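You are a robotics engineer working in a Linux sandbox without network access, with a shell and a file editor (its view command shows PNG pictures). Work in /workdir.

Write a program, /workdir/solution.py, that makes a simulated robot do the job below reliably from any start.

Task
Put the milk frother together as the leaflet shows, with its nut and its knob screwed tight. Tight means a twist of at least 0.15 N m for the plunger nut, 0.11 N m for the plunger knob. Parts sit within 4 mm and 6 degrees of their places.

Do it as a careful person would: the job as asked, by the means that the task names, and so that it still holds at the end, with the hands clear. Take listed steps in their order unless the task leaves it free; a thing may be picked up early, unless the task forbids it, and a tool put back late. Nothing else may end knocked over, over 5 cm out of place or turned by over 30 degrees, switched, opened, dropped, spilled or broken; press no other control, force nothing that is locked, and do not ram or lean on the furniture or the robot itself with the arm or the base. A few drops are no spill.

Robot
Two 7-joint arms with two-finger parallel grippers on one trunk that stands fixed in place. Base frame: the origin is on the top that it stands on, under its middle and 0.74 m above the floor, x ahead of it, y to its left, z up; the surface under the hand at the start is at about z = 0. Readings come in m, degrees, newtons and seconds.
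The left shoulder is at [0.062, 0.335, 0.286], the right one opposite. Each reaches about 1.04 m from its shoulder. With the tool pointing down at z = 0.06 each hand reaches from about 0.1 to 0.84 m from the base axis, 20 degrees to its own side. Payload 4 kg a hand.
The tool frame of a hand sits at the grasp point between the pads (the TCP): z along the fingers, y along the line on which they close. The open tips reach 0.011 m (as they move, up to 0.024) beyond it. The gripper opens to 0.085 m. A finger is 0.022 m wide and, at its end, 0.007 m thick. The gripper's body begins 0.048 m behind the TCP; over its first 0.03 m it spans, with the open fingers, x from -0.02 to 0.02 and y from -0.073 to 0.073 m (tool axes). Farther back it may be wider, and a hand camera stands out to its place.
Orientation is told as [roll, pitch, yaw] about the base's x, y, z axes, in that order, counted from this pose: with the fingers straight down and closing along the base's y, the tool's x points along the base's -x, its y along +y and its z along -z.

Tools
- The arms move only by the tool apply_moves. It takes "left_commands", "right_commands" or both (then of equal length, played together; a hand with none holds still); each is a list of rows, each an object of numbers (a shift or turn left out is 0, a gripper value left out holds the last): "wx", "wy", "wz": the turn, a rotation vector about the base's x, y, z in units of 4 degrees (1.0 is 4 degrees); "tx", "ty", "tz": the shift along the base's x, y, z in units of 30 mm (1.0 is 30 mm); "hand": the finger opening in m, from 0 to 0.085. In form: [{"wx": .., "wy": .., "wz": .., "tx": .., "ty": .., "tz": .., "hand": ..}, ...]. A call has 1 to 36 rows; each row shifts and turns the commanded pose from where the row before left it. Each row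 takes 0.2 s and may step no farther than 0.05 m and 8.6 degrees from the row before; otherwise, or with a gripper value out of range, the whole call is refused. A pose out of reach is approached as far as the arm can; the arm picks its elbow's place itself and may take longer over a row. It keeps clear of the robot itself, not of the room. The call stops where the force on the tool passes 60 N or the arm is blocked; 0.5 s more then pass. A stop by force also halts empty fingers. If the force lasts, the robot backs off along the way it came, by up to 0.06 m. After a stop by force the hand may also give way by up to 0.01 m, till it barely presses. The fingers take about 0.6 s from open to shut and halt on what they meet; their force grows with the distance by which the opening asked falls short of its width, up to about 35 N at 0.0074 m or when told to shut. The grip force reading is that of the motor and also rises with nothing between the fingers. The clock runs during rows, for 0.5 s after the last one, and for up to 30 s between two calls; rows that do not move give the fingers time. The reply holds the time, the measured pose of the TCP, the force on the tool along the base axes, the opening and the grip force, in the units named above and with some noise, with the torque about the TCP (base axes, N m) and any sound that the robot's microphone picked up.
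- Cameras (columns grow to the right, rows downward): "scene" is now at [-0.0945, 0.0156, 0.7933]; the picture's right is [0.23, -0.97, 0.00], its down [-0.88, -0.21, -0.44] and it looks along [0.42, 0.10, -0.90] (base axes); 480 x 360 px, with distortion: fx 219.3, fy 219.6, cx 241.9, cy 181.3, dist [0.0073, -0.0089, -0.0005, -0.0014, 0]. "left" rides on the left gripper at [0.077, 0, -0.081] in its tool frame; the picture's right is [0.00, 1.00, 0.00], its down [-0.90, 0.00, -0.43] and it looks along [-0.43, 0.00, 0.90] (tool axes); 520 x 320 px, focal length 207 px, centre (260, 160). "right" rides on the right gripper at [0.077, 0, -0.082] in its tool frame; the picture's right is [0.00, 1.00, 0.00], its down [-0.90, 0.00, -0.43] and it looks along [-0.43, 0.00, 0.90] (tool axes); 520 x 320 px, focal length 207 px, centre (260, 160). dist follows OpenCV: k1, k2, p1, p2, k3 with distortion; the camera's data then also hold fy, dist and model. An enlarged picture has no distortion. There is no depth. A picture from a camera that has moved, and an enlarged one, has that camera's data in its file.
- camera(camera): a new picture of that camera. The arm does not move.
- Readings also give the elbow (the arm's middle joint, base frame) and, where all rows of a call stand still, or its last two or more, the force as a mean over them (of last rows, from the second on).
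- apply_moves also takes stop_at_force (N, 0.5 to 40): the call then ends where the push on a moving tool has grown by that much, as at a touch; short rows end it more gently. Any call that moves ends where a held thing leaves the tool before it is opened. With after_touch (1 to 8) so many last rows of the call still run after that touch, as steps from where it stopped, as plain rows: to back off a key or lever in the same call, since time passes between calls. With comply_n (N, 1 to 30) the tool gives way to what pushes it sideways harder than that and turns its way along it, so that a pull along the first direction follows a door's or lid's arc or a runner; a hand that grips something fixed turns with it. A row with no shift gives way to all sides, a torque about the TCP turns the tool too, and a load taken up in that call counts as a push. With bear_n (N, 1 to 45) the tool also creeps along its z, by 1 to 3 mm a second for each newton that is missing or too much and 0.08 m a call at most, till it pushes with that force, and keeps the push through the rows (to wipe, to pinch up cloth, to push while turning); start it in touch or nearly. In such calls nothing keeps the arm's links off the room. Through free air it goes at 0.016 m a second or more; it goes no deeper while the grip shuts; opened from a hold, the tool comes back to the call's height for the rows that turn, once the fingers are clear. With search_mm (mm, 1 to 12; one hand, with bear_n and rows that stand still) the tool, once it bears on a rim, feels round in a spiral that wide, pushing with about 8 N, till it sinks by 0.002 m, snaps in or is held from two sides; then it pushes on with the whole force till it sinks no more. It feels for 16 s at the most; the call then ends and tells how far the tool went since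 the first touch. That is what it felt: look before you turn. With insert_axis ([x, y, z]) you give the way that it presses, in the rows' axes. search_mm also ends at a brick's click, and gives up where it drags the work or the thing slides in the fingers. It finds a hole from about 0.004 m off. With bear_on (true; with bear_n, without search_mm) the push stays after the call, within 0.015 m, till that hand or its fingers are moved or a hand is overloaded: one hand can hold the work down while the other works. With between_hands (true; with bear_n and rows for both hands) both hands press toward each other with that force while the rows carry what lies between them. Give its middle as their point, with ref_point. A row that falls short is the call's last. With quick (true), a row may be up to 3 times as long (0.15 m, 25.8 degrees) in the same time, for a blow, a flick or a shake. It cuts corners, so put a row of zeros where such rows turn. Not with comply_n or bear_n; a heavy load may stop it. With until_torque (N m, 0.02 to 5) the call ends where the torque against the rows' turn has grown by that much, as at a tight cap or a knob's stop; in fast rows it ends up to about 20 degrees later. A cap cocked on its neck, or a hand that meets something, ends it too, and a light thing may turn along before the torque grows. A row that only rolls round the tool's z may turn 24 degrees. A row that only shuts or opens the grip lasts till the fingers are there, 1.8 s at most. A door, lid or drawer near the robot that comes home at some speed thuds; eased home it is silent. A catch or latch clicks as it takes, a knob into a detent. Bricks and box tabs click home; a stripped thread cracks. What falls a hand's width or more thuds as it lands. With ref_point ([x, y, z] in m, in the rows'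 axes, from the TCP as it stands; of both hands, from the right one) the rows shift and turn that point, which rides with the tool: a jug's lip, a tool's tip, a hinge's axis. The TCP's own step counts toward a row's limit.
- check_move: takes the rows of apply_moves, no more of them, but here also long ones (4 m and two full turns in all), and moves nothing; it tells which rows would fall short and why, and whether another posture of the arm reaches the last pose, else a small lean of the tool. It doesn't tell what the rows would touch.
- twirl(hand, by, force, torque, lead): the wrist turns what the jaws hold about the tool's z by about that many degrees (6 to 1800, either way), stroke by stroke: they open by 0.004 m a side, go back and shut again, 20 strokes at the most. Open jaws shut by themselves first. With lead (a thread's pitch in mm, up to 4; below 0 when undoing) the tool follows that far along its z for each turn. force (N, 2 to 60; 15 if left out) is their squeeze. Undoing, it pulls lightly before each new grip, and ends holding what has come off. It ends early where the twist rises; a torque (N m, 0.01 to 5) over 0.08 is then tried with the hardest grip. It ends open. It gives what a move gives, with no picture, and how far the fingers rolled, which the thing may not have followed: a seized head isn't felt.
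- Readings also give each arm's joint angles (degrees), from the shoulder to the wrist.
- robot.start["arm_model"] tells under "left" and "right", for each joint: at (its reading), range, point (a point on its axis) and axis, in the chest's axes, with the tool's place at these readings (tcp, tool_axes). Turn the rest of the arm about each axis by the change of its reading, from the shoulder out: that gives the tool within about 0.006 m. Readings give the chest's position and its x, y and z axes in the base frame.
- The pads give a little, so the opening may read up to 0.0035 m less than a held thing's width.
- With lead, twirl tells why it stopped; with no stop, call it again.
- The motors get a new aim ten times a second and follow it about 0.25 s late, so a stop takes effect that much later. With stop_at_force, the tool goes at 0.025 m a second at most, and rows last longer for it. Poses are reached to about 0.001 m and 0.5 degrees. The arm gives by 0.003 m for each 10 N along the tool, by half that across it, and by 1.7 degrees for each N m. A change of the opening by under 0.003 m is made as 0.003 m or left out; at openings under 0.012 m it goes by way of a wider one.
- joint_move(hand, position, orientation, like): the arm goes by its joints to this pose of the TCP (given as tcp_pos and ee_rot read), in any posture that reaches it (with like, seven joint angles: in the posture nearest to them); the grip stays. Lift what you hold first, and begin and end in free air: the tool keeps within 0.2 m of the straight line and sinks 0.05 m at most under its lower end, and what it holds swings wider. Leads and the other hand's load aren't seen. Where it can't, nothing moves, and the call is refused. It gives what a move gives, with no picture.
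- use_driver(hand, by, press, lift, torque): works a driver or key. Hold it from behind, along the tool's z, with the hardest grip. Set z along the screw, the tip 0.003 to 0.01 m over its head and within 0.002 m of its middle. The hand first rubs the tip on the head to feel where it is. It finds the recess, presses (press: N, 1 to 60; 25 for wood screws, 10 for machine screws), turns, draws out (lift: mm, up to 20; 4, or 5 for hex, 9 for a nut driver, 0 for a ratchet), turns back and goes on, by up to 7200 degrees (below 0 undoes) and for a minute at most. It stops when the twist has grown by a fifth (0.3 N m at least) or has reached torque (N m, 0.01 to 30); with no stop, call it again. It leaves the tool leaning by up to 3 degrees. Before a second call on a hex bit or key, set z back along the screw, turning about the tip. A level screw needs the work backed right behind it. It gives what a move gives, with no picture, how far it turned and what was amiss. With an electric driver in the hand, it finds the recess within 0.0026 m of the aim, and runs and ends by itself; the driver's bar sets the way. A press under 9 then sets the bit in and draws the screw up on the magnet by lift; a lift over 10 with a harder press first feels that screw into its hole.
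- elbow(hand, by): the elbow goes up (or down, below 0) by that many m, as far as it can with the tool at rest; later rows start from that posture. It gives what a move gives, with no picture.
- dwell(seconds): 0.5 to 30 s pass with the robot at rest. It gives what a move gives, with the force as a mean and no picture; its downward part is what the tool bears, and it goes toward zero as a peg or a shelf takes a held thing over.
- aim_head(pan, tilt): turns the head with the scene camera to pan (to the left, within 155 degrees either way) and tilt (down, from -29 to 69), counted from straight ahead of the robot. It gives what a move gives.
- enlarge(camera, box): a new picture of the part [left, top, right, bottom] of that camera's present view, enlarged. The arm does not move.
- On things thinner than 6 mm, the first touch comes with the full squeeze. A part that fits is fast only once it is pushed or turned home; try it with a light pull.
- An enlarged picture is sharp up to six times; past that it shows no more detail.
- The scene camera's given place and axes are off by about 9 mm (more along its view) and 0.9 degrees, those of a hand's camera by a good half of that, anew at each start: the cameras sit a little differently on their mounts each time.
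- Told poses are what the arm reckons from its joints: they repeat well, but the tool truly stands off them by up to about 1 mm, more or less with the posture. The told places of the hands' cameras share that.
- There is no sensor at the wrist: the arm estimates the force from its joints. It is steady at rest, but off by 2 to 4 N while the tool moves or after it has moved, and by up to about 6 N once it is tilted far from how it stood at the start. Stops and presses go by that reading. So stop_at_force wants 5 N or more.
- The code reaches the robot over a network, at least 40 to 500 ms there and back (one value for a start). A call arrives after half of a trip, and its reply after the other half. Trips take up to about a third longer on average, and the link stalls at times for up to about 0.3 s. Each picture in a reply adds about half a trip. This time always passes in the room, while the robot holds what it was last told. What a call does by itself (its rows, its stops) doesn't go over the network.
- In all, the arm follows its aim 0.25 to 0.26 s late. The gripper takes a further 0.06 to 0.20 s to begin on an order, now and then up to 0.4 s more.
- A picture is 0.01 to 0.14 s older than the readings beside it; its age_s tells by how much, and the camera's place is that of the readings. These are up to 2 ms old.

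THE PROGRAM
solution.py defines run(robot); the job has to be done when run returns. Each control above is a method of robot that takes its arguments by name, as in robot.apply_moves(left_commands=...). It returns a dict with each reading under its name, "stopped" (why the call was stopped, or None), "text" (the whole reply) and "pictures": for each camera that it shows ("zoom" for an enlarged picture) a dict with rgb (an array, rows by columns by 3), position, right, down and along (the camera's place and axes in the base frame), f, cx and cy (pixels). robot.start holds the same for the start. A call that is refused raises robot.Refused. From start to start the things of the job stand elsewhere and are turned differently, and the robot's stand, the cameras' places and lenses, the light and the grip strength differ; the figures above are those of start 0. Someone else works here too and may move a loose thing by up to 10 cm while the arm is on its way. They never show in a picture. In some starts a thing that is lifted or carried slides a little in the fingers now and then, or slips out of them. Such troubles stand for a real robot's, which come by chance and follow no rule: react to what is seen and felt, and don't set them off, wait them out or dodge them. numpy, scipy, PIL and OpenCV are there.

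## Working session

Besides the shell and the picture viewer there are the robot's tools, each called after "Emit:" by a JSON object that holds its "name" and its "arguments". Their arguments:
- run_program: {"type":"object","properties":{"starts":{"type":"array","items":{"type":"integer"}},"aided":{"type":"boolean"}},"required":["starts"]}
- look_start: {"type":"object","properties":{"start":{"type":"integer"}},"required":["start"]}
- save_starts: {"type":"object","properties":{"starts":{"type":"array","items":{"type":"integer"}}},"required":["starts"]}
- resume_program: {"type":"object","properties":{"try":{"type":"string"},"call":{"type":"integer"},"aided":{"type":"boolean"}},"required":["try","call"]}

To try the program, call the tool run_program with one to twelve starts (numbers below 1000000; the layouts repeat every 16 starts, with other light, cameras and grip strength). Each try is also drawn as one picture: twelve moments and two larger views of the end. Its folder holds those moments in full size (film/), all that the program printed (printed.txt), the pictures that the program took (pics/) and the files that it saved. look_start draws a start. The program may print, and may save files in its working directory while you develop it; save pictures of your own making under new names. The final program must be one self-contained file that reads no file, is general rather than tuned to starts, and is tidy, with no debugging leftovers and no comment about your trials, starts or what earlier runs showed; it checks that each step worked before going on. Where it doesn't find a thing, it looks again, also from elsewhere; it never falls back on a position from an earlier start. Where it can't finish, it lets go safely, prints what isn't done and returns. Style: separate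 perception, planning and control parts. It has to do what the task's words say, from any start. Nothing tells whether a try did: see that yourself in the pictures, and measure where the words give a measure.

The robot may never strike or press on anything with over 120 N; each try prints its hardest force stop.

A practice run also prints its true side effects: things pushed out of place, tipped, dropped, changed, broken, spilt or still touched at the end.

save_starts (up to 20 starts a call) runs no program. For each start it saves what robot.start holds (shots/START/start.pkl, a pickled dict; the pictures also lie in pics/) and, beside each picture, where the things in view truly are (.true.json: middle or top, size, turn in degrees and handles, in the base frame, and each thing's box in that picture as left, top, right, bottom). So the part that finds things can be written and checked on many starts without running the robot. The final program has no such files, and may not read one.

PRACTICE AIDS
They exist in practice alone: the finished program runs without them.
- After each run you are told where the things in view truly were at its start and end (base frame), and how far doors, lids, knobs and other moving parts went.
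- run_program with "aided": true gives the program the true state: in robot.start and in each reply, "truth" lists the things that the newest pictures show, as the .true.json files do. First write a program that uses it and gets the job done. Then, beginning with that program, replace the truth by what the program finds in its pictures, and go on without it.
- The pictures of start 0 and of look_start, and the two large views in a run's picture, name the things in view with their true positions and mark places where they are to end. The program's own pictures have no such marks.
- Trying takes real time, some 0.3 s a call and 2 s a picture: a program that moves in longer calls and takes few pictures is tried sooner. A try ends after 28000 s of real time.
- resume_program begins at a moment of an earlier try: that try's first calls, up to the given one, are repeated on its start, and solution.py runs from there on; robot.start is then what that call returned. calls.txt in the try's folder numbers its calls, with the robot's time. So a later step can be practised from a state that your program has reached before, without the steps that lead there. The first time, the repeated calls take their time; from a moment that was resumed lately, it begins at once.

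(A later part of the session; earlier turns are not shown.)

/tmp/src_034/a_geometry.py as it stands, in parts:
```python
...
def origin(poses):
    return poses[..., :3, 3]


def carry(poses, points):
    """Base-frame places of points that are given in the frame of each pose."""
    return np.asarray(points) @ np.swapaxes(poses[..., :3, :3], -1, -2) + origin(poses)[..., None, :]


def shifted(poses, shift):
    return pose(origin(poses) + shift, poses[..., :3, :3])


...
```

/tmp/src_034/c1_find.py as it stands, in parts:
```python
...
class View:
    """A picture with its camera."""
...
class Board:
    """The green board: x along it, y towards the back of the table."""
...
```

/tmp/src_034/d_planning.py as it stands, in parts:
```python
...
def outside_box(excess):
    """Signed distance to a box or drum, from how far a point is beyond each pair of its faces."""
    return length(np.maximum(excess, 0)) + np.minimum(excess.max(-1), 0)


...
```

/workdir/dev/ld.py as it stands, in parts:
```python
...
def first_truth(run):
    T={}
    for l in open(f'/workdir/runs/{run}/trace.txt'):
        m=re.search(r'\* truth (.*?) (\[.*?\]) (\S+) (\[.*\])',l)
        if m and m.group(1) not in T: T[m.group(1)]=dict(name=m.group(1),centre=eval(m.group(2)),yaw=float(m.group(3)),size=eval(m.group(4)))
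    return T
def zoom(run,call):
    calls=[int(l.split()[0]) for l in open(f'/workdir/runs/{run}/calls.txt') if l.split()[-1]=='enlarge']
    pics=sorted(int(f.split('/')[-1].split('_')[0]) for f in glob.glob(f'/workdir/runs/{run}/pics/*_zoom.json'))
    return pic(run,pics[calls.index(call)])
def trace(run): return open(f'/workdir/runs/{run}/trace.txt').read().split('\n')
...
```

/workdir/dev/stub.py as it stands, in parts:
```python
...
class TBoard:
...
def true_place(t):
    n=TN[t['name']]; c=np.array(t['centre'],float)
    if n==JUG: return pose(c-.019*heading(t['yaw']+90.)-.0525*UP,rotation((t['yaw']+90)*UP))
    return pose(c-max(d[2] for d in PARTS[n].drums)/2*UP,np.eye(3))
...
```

View /workdir/dev/m.png

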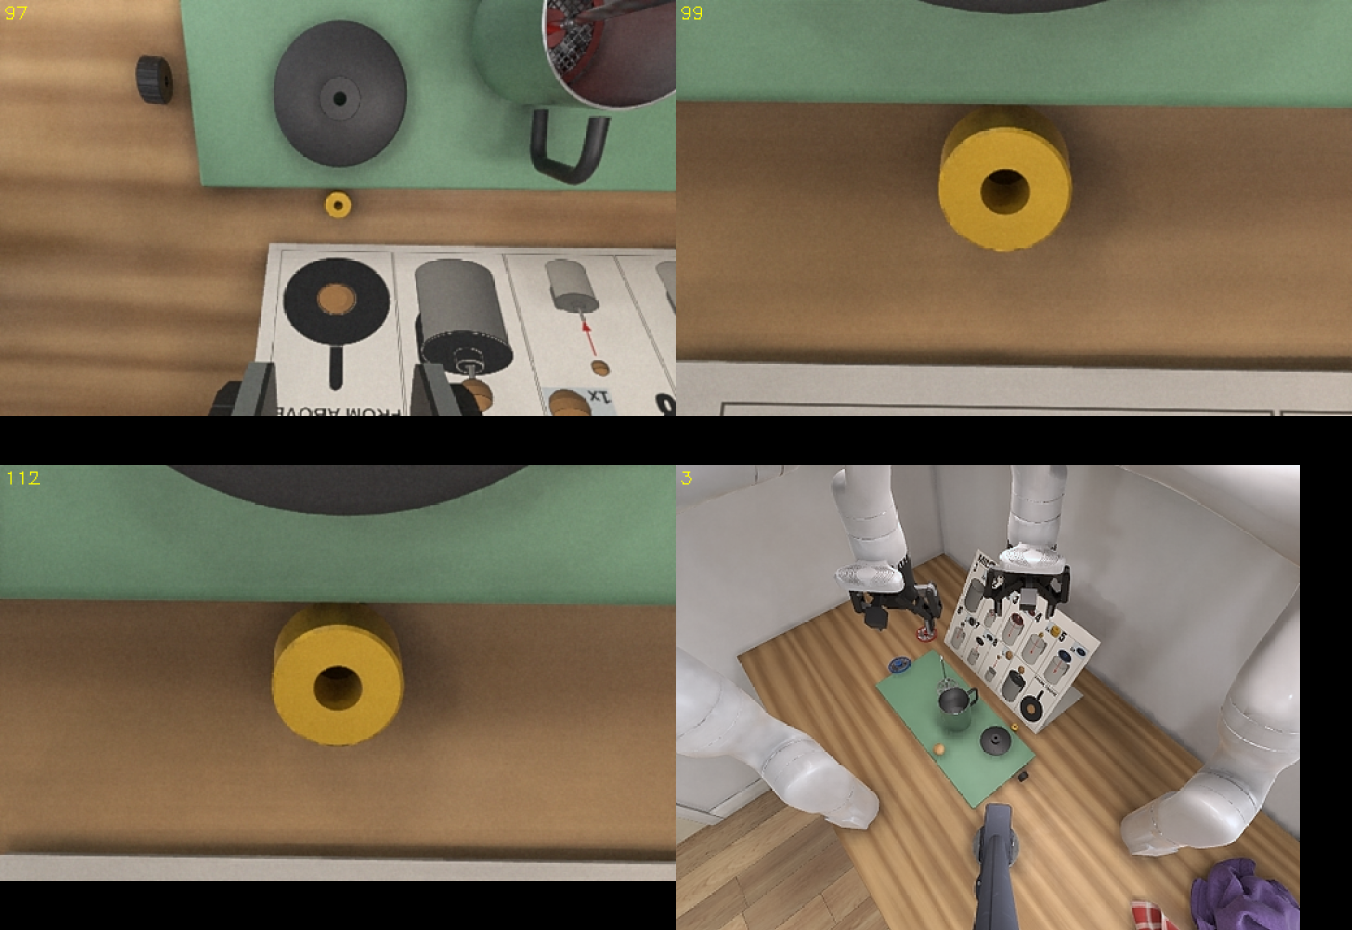

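```bash
cd /workdir; cat dev/plan_test.py dev/stub.py; ls shots | sort -n | tr '\n' ' '; ls dev; cat src/a_geometry.py | sed -n 1,140p
```

```text
exec(open('/workdir/dev/ld.py').read())
sys.path.insert(0,'/workdir/dev'); import fake
HEAD={int(n.split('start')[1])%16:[r for r in rec if r['cam']=='scene'][0]['picture'] for n,rec in recs()}
for k in sys.argv[1:]:
    F=fake.Fake(k); rig=Rig(F); sc=rig.scene; P=rig.planner; use_truth(sc,F.start['truth']); t=time.time(); out=[]
    try:
        for a in rig.arms.values(): a.go(shifted(a.pose,(.36-origin(a.pose)[2])*UP))
        v=View(HEAD.get(int(k),F.start['pictures']['scene'])); b=Board(v); tb=sc.board.place; sc.lay_out(b,Backdrop(v,b),np.r_[[(*a.chain.foot,.13) for a in rig.arms.values()],rig.balls()])
        sc.board.place=sc.backdrop.place=shifted(b.place,origin(tb)-origin(b.place))
        for s in rig.arms:
            p=P.calibration(s); a=rig.begin(p,'cal'); a.go(*p.stations); out.append('cal %.0f'%p.cost)
        for n in (PLUNGER,COARSE,SPACER,FINE,NUT,LOADED,LID,KNOB):
            if n==LOADED:
                t0=time.time(); sd,spot=P.workplace(sc.things[PLUNGER]); p=P.pick([sd],LOADED,sc.things[PLUNGER]); a=rig.begin(p,'out'); g=np.linalg.inv(p.stations[-1])@sc.things.pop(PLUNGER)
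                p2=P.set_down(a.side,PARTS[LOADED],g,spot[None]); rig.begin(p2,'down'); sc.things[LOADED]=upright(spot)
                top,w=P.two_hands(spot); S=rig.begin(w,'side'); T=rig.start(P.twirl(top.side,spot,True),'top'); S.go(*w.stations[1:]); S.go(w.stations[0])
                out.append('\n     nut: spot %s out %.0f down %.0f top %s %.0f side %.0f %s cpu %.0f\n    '%(((spot-origin(sc.board.place))[:2]@sc.board.place[:2,:2]).round(2),p.cost,p2.cost,top.side,top.cost,w.cost,w.joints.round(),time.time()-t0))
            if n not in sc.things: out.append(n+' unseen'); continue
            fs=P.fitters(PARTS[n]); p=P.pick(fs,n,sc.things[n]) or (out.append('OTHER') or P.pick(SIDES,n,sc.things[n])); a=rig.begin(p,n); g=np.linalg.inv(p.stations[-1])@sc.things.pop(n)
            if n==KNOB:
                q=P.set_down(a.side,PARTS[n],g@pose(0*UP,rotation([0,70,0])),P.free_spots(.18)[:12:2]); out.append('(down %s)'%(q and '%.0f'%q.cost))
            q=P.fitting(a.side,PARTS[n],g); rig.begin(q,'fit '+n)
            out.append('%s %s %.0f/%.0f%s'%(n[:6],a.side[0],p.cost,q.cost,' lean %.0f'%angle(g[:3,2],-UP) if angle(g[:3,2],-UP)>1 else ''))
            if n in(PLUNGER,LOADED): sc.things[PLUNGER]=upright(origin(sc.things[JUG])+JUG_FLOOR*UP)
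    except Trouble as e: out.append('TROUBLE '+str(e))
    print(k,' | '.join(out),'cpu %.0f'%(time.time()-t),'t',round(F.t),'MB',__import__('resource').getrusage(0).ru_maxrss>>10,flush=True)
import pickle
np.set_printoptions(precision=4,suppress=True,linewidth=160)
TN={'frother jug':JUG,'plunger':PLUNGER,'coarse sieve':COARSE,'fine sieve':FINE,'sieve spacer':SPACER,'frother lid':LID,'plunger nut':NUT,'plunger knob':KNOB}
class TBoard:
    def __init__(s,t): s.place=pose(np.array(t['centre'])*FLAT,rotation(t['yaw']*UP)); s.half_size=np.array([.23,.105])
    def corners(s,margin): return carry(s.place,[(a*(.23+margin),b*(.105+margin),0) for a in(-1,1) for b in(-1,1)])
class TClutter:
    def __init__(s,t): s.place=pose(np.array(t['centre'])*FLAT,rotation(t['yaw']*UP))
    def depth(s,P):
        l=(P[...,:3]-origin(s.place))@s.place[:3,:2]; return -outside_box(np.abs(l-[0,.2])-[.21,.2965])
def true_place(t):
    n=TN[t['name']]; c=np.array(t['centre'],float)
    if n==JUG: return pose(c-.019*heading(t['yaw']+90.)-.0525*UP,rotation((t['yaw']+90)*UP))
    return pose(c-max(d[2] for d in PARTS[n].drums)/2*UP,np.eye(3))
def use_truth(scene,truth):
    for t in truth['things'] if isinstance(truth,dict) else truth:
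        if t['name'] in TN: scene.things[TN[t['name']]]=true_place(t)
        elif t['name']=='green board': scene.board=TBoard(t)
        elif t['name']=='frother leaflet': scene.backdrop=TClutter(t)
0 1 2 3 4 5 6 7 8 9 10 11 12 13 14 15 build.sh
data_run.py
dbg_plan.py
dry.py
exp_head.py
fake.py
inject.py
ld.py
leadstat.py
lib0.py
m.png
m2.png
m3.png
mont.py
moved.py
ortho.py
plan_fallen.py
plan_test.py
recm.py
sheet.py
sheet0.png
sheet1.png
stub.py
su.py
t1.py
tight.py
tr.sh
trace.py
x.sh
"""Put a milk frother together as its leaflet shows.

Order of work: plunger into the jug; coarse sieve, spacer, fine sieve and nut onto its rod; the nut
screwed tight (for this the plunger comes out of the jug and goes back in); lid; knob screwed tight.

The file has five parts: geometry, perception, planning, control and the job itself.
Lengths are in metres, angles in degrees and forces in newtons. A pose is a 4 x 4 matrix in the
base frame. Functions on poses and points take whole arrays of them.
"""
from contextlib import contextmanager, suppress
from dataclasses import dataclass, replace
from functools import cached_property

import cv2
import numpy as np
from scipy.linalg import block_diag
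from scipy.optimize import least_squares
from scipy.spatial import ConvexHull
from scipy.spatial.distance import cdist
from scipy.spatial.transform import Rotation

# ======================================================================================
# Geometry
# ======================================================================================

UP = np.array([0.0, 0.0, 1.0])
FLAT = np.array([1.0, 1.0, 0.0])
TOOL_DOWN = np.diag([-1.0, 1.0, -1.0])


class Trouble(Exception):
    """A step did not work."""


def length(v):
    return np.linalg.norm(v, axis=-1)


def unit(v):
    v = np.asarray(v, float)
    return v / (length(v)[..., None] + 1e-12)


def dot(a, b):
    return np.sum(a * b, axis=-1)


def angle(a, b):
    return np.degrees(np.arccos(np.clip(dot(unit(a), unit(b)), -1, 1)))


def heading(azimuth):
    a = np.radians(azimuth)
    return np.stack([np.cos(a), np.sin(a), np.zeros_like(a)], -1)


def rotation(vector):
    """Rotation matrices from rotation vectors in degrees."""
    vector = np.asarray(vector, float)
    matrices = Rotation.from_rotvec(vector.reshape(-1, 3), degrees=True).as_matrix()
    return matrices.reshape(vector.shape + (3,))


def turn_between(start, end):
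    """Rotation vectors, in degrees and base axes, that take one orientation to another."""
    change = end[..., :3, :3] @ np.swapaxes(start[..., :3, :3], -1, -2)
    vectors = Rotation.from_matrix(change.reshape(-1, 3, 3)).as_rotvec(degrees=True)
    return vectors.reshape(change.shape[:-1])


def axes(z, x_hint):
    """Orientation with the given z axis and its x axis as near to the hint as may be."""
    z = unit(z)
    x = unit(x_hint - z * dot(z, x_hint)[..., None])
    return np.stack(np.broadcast_arrays(x, np.cross(z, x), z), -1)


def axes_round(z):
    """Some orientation with the given z axis."""
    return axes(z, np.eye(3)[np.argmin(np.abs(z))])


def pose(position, orientation):
    position = np.asarray(position, float)
    result = np.zeros(np.broadcast_shapes(position.shape[:-1], orientation.shape[:-2]) + (4, 4))
    result[..., :3, :3], result[..., :3, 3], result[..., 3, 3] = orientation, position, 1
    return result


def upright(position):
    return pose(position, np.eye(3))


def origin(poses):
    return poses[..., :3, 3]


def carry(poses, points):
    """Base-frame places of points that are given in the frame of each pose."""
    return np.asarray(points) @ np.swapaxes(poses[..., :3, :3], -1, -2) + origin(poses)[..., None, :]


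def shifted(poses, shift):
    return pose(origin(poses) + shift, poses[..., :3, :3])


def backed(poses, distance):
    """Tool poses drawn back along the fingers."""
    return shifted(poses, -distance * poses[..., :3, 2])


def turned(poses, vector, pivot):
    spin = rotation(vector)
    lever = (spin @ (origin(poses) - pivot)[..., None])[..., 0]
    return pose(pivot + lever, spin @ poses[..., :3, :3])


def between(start, end, count):
    """Evenly spaced poses after `start` up to `end`, along a new axis before the matrices."""
    share = np.arange(1, count + 1)[:, None] / count
    positions = origin(start)[..., None, :] + share * (origin(end) - origin(start))[..., None, :]
    spin = rotation(share * turn_between(start, end)[..., None, :])
    return pose(positions, spin @ start[..., None, :3, :3])


def route(*stations, step=0.03, turn=8.0):
    """Poses in short steps through the stations, the first station included."""
    stations = np.broadcast_arrays(*stations)
    legs = [stations[0][..., None, :, :]]
    for start, end in zip(stations, stations[1:]):
        steps = max(length(origin(end) - origin(start)).max() / step,
                    length(turn_between(start, end)).max() / turn)
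        legs.append(between(start, end, max(1, int(np.ceil(steps)))))
    return np.concatenate(legs, -3)
```

Emit:
{"name": "save_starts", "arguments": {"starts": [200,201,202,203,204,205,206,207,208,209,210,211,212,213,214,215,216,217,218,219]}}

```text
shots/200: start.pkl, pics/000_scene.true.json, pics/000_right.true.json, pics/000_left.true.json
shots/201: start.pkl, pics/000_scene.true.json, pics/000_right.true.json, pics/000_left.true.json
shots/202: start.pkl, pics/000_scene.true.json, pics/000_right.true.json, pics/000_left.true.json
shots/203: start.pkl, pics/000_scene.true.json, pics/000_right.true.json, pics/000_left.true.json
shots/204: start.pkl, pics/000_scene.true.json, pics/000_right.true.json, pics/000_left.true.json
shots/205: start.pkl, pics/000_scene.true.json, pics/000_right.true.json, pics/000_left.true.json
shots/206: start.pkl, pics/000_scene.true.json, pics/000_right.true.json, pics/000_left.true.json
shots/207: start.pkl, pics/000_scene.true.json, pics/000_right.true.json, pics/000_left.true.json
shots/208: start.pkl, pics/000_scene.true.json, pics/000_right.true.json, pics/000_left.true.json
shots/209: start.pkl, pics/000_scene.true.json, pics/000_right.true.json, pics/000_left.true.json
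shots/210: start.pkl, pics/000_scene.true.json, pics/000_right.true.json, pics/000_left.true.json
shots/211: start.pkl, pics/000_scene.true.json, pics/000_right.true.json, pics/000_left.true.json
shots/212: start.pkl, pics/000_scene.true.json, pics/000_right.true.json, pics/000_left.true.json
shots/213: start.pkl, pics/000_scene.true.json, pics/000_right.true.json, pics/000_left.true.json
shots/214: start.pkl, pics/000_scene.true.json, pics/000_right.true.json, pics/000_left.true.json
shots/215: start.pkl, pics/000_scene.true.json, pics/000_right.true.json, pics/000_left.true.json
shots/216: start.pkl, pics/000_scene.true.json, pics/000_right.true.json, pics/000_left.true.json
shots/217: start.pkl, pics/000_scene.true.json, pics/000_right.true.json, pics/000_left.true.json
shots/218: start.pkl, pics/000_scene.true.json, pics/000_right.true.json, pics/000_left.true.json
shots/219: start.pkl, pics/000_scene.true.json, pics/000_right.true.json, pics/000_left.true.json
```

```bash
cd /workdir; cat dev/fake.py; cat src/c4_places.py; ls shots/200 shots/200/pics; head -c 1500 shots/200/pics/*scene.true.json
```

```text
"""kinematic stand-in robot for dry runs: python dev/fake.py START"""
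import sys,json,pickle,time,numpy as np,importlib.util
sp=importlib.util.spec_from_file_location('sol','/workdir/solution.py'); S=importlib.util.module_from_spec(sp); sp.loader.exec_module(S)
class Fake:
    class Refused(Exception): pass
    def __init__(s,k):
        s.start=pickle.load(open(f'/workdir/shots/{k}/start.pkl','rb')); T={}
        for c in('scene','left','right'): T.update({t['name']:t for t in json.load(open(f'/workdir/shots/{k}/pics/000_{c}.true.json'))['things']})
        s.start['truth']=list(T.values()); s.ch={h:S.Chain(s.start,h) for h in('left','right')}; s.q={h:np.array(s.start[h+'_joint angles']) for h in s.ch}; s.t=0; s.o={h:.085 for h in s.ch}
    def rep(s):
        d={'stopped':None,'time':round(s.t,1),'truth':s.start['truth'],'pictures':{'zoom':s.start['pictures']['left']}}
        for h in s.q:
            T=s.ch[h].forward(s.q[h])[0]
            d.update({h+'_tcp_pos':T[:3,3],h+'_ee_rot':S.Rotation.from_matrix(T[:3,:3]@S.TOOL_DOWN).as_euler('xyz',degrees=True),h+'_joint angles':s.q[h].round(1),h+'_opening':s.o[h],h+'_grip_force':0,h+'_wrist_force':[0,0,0],h+'_torque':[0,0,0]})
        return d
    def apply_moves(s,**k):
        for h in s.q:
            if h+'_commands' in k:
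                T=s.ch[h].forward(s.q[h])[0]; n=len(k[h+'_commands'])
                for w in k[h+'_commands']:
                    T=S.pose(T[:3,3]+.03*np.array([w.get(a,0) for a in('tx','ty','tz')]),S.rotation(4.*np.array([w.get(a,0) for a in('wx','wy','wz')]))@T[:3,:3]); s.o[h]=w.get('hand',s.o[h])
                    s.q[h],ok=s.ch[h].inverse(T,s.q[h],6)
                    if not ok or s.ch[h].slack(s.q[h])<0: print('!!! LIMIT',h,s.q[h].round())
        s.t+=.2*n+.8; return s.rep()
    def joint_move(s,hand,position,orientation,like): s.t+=np.abs(like-s.q[hand]).max()/17+1; s.q[hand]=np.array(like); return s.rep()
    def __getattr__(s,n): return lambda **k:s.rep()
if __name__=='__main__':
    for k in sys.argv[1:]:
        t=time.time(); print('=== start',k); S.run(Fake(k)); print('cpu',time.time()-t)
def lying_place(view, name, middle, place):
    """How a part lies that is seen there and was thought to be at that place, and how sure that is."""
    part = PARTS[name]
    for _ in range(2):
        guesses = np.r_[ways_to_lie(name, view, middle), [place]]
        places, scores = fit([view], part, guesses, np.diag([0.003, 0.003, 0.002]), 12)
        scores = scores - 0.03 * (angle(places[:, :3, 2], UP) > 3) * (name == KNOB)
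        place = places[np.argmax(scores)]
        middle = carry(place, [part.middle * UP])[0]
    if part.reversible and place[2, 2] < 0:
        place = turned(place, 180 * place[:3, 0], middle)
    if angle(place[:3, 2], UP) < 2.5:
        ground = BOARD_TOP * (origin(place)[2] > BOARD_TOP / 2)
        if abs(origin(place)[2] - ground) < 0.004:
            place = upright(view.slide(middle, ground + part.middle) - part.middle * UP)
    return place, scores.max()


def ways_to_topple(view, grid):
    """The ways in which the plunger may lie on its side, if a straight grey line crosses the bare ground."""
    grid, bearings = grid + 0.025 * UP, np.arange(0, 180, 2)
    grey, ground = (view.sample(view.kinds[kind], grid) for kind in ('grey', 'ground'))
    scores = np.array([line_mean(grey, bearing, 0) * line_mean(ground, bearing, -0.009)
                       * line_mean(ground, bearing, 0.009) for bearing in bearings])
    index, row, column = np.unravel_index(scores.argmax(), scores.shape)
    ways, wheel_at, under_wheel, under_tip = (values.ravel() for values in np.meshgrid(
        (0, 180), np.arange(-0.105, -0.045, 0.004), (0, BOARD_TOP), (0, BOARD_TOP)))
    ways = heading(bearings[index] + ways)
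    wheels = view.slide(grid[row, column] + wheel_at[:, None] * ways, under_wheel + 0.032)
    tips = view.slide(grid[row, column] + (wheel_at[:, None] + ROD_LENGTH) * ways, under_tip + 0.003)
    return pose(wheels, axes(tips - wheels, UP))[view.shows(wheels) & (scores.max() > 0.6)]


def ways_near(place):
    """The ways in which the plunger may lie on its side close to that place."""
    swung = turned(place, np.outer((-6, 0, 6), UP), carry(place, [TOPPLED.middle * UP])[0])
    return shifted(swung[:, None], table_grid(0 * UP, 0.025)[::3, ::3].reshape(-1, 3)).reshape(-1, 4, 4)


def behind_fingers(tool, opening, eye):
    """A test of which points the fingers hide from the eye."""
    def hidden(points):
        local = (points - origin(tool)) @ tool[:3, :3]
        way = unit((eye - points) @ tool[:3, :3])
        x, y, z = np.moveaxis(local[..., None, :] + np.arange(0, 0.06, 0.003)[:, None] * way[..., None, :], -1, 0)
        half_width = np.where(z > -0.012, PAD_HALF_WIDTH + 0.0015, 0.022)
        return ((np.abs(x) < half_width) & (np.abs(y) > opening / 2 - 0.0008) & (z < FINGERTIP + 0.001)).any(-1)
    return hidden


def held_place(view, part, place, tool, opening):
    """Where a held part is that may have slid or swung between the pads, and how sure that is."""
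    x, y, z = tool[:3, :3].T
    down = unit(y * y[2] - UP)
    sunk = np.outer(np.arange(0, 2 * part.reach + 0.002, 0.002), down)
    slid = np.array([across * x + along * z for across in (0, -0.004, 0.004) for along in (0, -0.003, 0.004)])
    hidden, found = behind_fingers(tool, opening, view.eye), []
    for slides, sideways, swings, tilt, doubt in ((sunk, 0.0003, [0], 0.2, 0), (slid, 0.002, [0], 0.2, 0.04),
                                                  (slid, 0.002, [0, -3, 3, -8, 8, -16, 16, -30, 30], 6, 0.07)):
        swung = turned(place, np.outer(swings, y), carry(place, [part.grip * UP])[0])
        guesses = shifted(swung[:, None], slides).reshape(-1, 4, 4)
        play = np.c_[sideways * np.cross(y, down), 0.002 * y, 0.002 * down]
        places, scores = fit([view], part, guesses, play, tilt, 0.0025, hidden)
        found.append((places[np.argmax(scores)], scores.max() - doubt))
    return max(found, key=lambda result: result[1])


def colour_round_rod(view, middle):
    """The colour that is seen close round the rod at that place in the jug, where all colours are pale."""
    ring = view.sample(view.blurred(0.8), middle + 0.0065 * heading(np.arange(0, 360, 15)))
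    hue = HUES['grey'] + 2.5 * (np.median(hues(ring), 0) - HUES['grey'])
    return min(('black', 'red', 'yellow', 'blue'), key=lambda colour: length(hue - HUES.get(colour, HUES['grey'])))


def mesh_bearing(view, middle):
    """The direction, up to quarter turns, in which the wires of the level fine sieve run."""
    steps = np.arange(-96, 96) * 0.0003
    offsets = steps[:, None, None] * heading(0) + steps[None, :, None] * heading(90)
    mesh = view.sample(view.rgb, middle + offsets).mean(-1)
    mesh = (mesh - cv2.GaussianBlur(mesh, (0, 0), 4)) * (np.abs(length(offsets) - 0.021) < 0.007)
    waves = np.fft.fftfreq(512, 0.0003)
    waves = waves[:, None] + 1j * waves[None, :]
    power = np.abs(np.fft.fft2(mesh, (512, 512))) ** 4 * (np.abs(np.abs(waves) * MESH_PITCH - 1) < 0.15)
    return np.degrees(np.angle(np.sum(power * waves ** 4))) / 4


def standing_place(views, part, foot, across, along, hidden=None):
    """Where an upright part is that may be so far from `foot` across and along its axis, and how sure that is."""
    sideways, upward = (np.arange(-spread, spread + 1e-6, 0.002) for spread in (across, along))
    guesses = upright(foot + np.array([(x, y, z) for x in sideways for y in sideways for z in upward]))
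    play = np.diag(np.clip((across, across, along), 0.0001, 0.002))
    places, scores = fit(views, part, guesses, play, 0.3, 0.0015, hidden)
    return origin(places[np.argmax(scores)]), scores.max()


shots/200:
pics
start.pkl

shots/200/pics:
000_left.json
000_left.png
000_left.true.json
000_right.json
000_right.png
000_right.true.json
000_scene.json
000_scene.png
000_scene.true.json
{"time_s": 0.0, "things": [{"name": "frother jug", "centre": [0.329, 0.135, 0.063], "size": [0.078, 0.116, 0.105], "yaw": -135.0, "tilt": 0, "foot_top_z": [0.01, 0.115], "box": [215, 152, 241, 183]}, {"name": "plunger", "centre": [0.419, 0.179, 0.085], "size": [0.066, 0.066, 0.15], "yaw": -135.0, "tilt": 0, "foot_top_z": [0.01, 0.16], "box": [216, 130, 232, 155]}, {"name": "coarse sieve", "centre": [0.483, 0.243, 0.016], "size": [0.068, 0.068, 0.011], "yaw": -135.0, "tilt": 0, "foot_top_z": [0.01, 0.021], "box": [206, 132, 220, 146]}, {"name": "fine sieve", "centre": [0.373, 0.331, 0.016], "size": [0.068, 0.068, 0.011], "yaw": -163.0, "tilt": 0, "foot_top_z": [0.01, 0.021], "box": [179, 150, 196, 164]}, {"name": "frother lid", "centre": [0.281, -0.007, 0.024], "size": [0.082, 0.082, 0.027], "yaw": 137.0, "tilt": 0, "foot_top_z": [0.01, 0.037], "box": [253, 177, 273, 196]}, {"name": "plunger nut", "centre": [0.142, -0.092, 0.007], "size": [0.026, 0.026, 0.014], "yaw": 25.0, "tilt": 0, "foot_top_z": [0.0, 0.014], "box": [277, 220, 285, 228]}, {"name": "plunger knob", "centre": [0.219, -0.128, 0.013], "size": [0.03, 0.03, 0.026], "yaw": 50.0, "tilt": 0, "foot_top_z": [0.0, 0.026], "box": [288, 202, 296, 210]}, {"name": "frother leaflet", "centre": [0.502, -0.015, 0.133], "size": [0.42, 0.193, 0.265], "yaw": -137.0, "tilt": 0, "foot_top_z": [0.0, 0.265], "box": [227, 60, 334, 190]}, {"name":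 "green board", "centre": [0.315, 0.148, 0.005], "size": [0.46, 0.21, 0.01], "yaw": -135.0
```

```bash
cd /workdir; cat > /tmp/b1.py <<'EOF'
exec(open('/workdir/dev/ld.py').read())
np.set_printoptions(precision=1,suppress=True,linewidth=200)
for run in sorted(f.split('/')[-2] for f in glob.glob('/workdir/runs/03[34]*/trace.txt')):
    T=first_truth(run); L=trace(run)
    c=[int(l.split()[0]) for l in open(f'/workdir/runs/{run}/calls.txt') if l.split()[-1]=='enlarge'][0]
    b=Board(View(zoom(run,c))); t=T['green board']; tb=TBoard(t)
    k=[i for i,l in enumerate(L) if '> calibrate' in l][0]
    lead=[eval(l.split('leads ')[1]) for l in L[:k] if 'leads {' in l][-1]['jug'][0][1]
    j=origin(true_place(T['frother jug']))
    shift=np.r_[j[:2]-np.array(lead)/1000,0]
    P=shifted(b.place,shift)
    mids=np.array([(a*.2,s*.105,0) for s in(1,-1) for a in(-1,0,1)]+[(s*.23,0,0) for s in(1,-1)])
    local=(carry(tb.place,mids)-origin(P))@P[:3,:2]
    print(run,'shift',shift[:2]*1e3,'size',b.half_size*1e3,'true edge is off-board by',outside_box(np.abs(local)-b.half_size)*1e3)
EOF
python3 /tmp/b1.py
```

```text
033_start32 shift [-20.4   9.4] size [232.6 106.1] true edge is off-board by [ 1.7  1.7  1.7 -3.8 -3.8 -3.8 -4.1 -1.2]
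033_start48 shift [ 1.6 -9.6] size [227.1 104.6] true edge is off-board by [ 4.1  2.4  0.6 -3.3 -1.6  0.2 -0.2  6.1]
033_start58 shift [-9.1 -5.7] size [229.8 104.7] true edge is off-board by [ 4.2  4.2  4.2 -3.5 -3.5 -3.5  3.2 -2.8]
033_start61 shift [  9. -17.] size [226. 102.] true edge is off-board by [6. 6. 6. 0. 0. 0. 5. 3.]
033_start70 shift [-1.5 -5.3] size [222. 101.] true edge is off-board by [6.5 6.5 6.5 1.5 1.5 1.5 6.7 9.3]
033_start71 shift [ 2.1 -4.5] size [225.3 104.6] true edge is off-board by [-0.6  2.9  6.4  1.3 -2.2 -5.7 -1.3 10.7]
033_start75 shift [-10.6 -13.5] size [229. 104.] true edge is off-board by [ 3.6  3.6  3.6 -1.6 -1.6 -1.6  2.5 -0.5]
033_start78 shift [-7.4  5.7] size [226.9 103.7] true edge is off-board by [ 1.7  3.4  5.2  0.9 -0.9 -2.6  3.5  2.7]
033_start80 shift [-0.4 20.4] size [222.9 103.6] true edge is off-board by [ 3.3  5.1  6.8 -0.5 -2.3 -4.   3.4 10.8]
033_start84 shift [20.6 -5.6] size [218.8 101. ] true edge is off-board by [11.5  8.   4.5 -3.6 -0.1  3.4  6.4 15.9]
033_start90 shift [ -5.1 -16.7] size [230.  104.8] true edge is off-board by [ 7.8  6.   4.3 -7.3 -5.5 -3.8  0.9 -1. ]
033_start93 shift [ -1. -24.] size [229. 104.] true edge is off-board by [ 2.  2.  2.  0.  0.  0.  4. -2.]
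034_start103 shift [-2.9  0.5] size [218. 100.] true edge is off-board by [ 23.9  23.9  23.9 -13.9 -13.9  -1.5  28.5  -4.5]
034_start113 shift [  8. -10.] size [221.  100.1] true edge is off-board by [ 5.8  7.6  9.3  4.   2.2  0.5 13.9  4.1]
034_start114 shift [-0.5  1.5] size [219.2 100.4] true edge is off-board by [ 8.1  8.1  8.1  1.1  1.1  1.1 10.8 10.8]
034_start115 shift [-10.    4.1] size [226.9 103.4] true edge is off-board by [3.1 3.1 3.1 0.  0.  0.  4.2 1.9]
034_start116 shift [-11.4  -6.6] size [228.3 105. ] true edge is off-board by [ 1.2  3.   4.7 -1.3 -3.  -4.8 -4.6  8. ]
034_start117 shift [-4.4  9.4] size [227.  103.8] true edge is off-board by [ 3.   4.8  6.5 -0.6 -2.3 -4.1 -0.4  6.4]
034_start120 shift [-2.4 -9.6] size [226.4 102.7] true edge is off-board by [ 5.5  3.7  2.  -0.9  0.8  2.6  3.3  3.8]
034_start121 shift [-7.9  1. ] size [227.7 103.9] true edge is off-board by [ 3.1  3.1  3.1 -1.  -1.  -1.   0.9  3.7]
034_start124 shift [ 1.6 -6.6] size [227.7 103.2] true edge is off-board by [ 3.8  3.8  3.8 -0.3 -0.3 -0.3 -1.9  6.6]
034_start127 shift [-7.4  7.4] size [230.2 105. ] true edge is off-board by [ 0.9  2.6  4.4 -0.9 -2.7 -4.4 -2.   1.5]
034_start70 shift [-1.5 -5.3] size [222. 101.] true edge is off-board by [6.5 6.5 6.5 1.5 1.5 1.5 6.7 9.3]
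034_start75 shift [-10.6 -13.5] size [229. 104.] true edge is off-board by [ 3.6  3.6  3.6 -1.6 -1.6 -1.6  2.5 -0.5]
```

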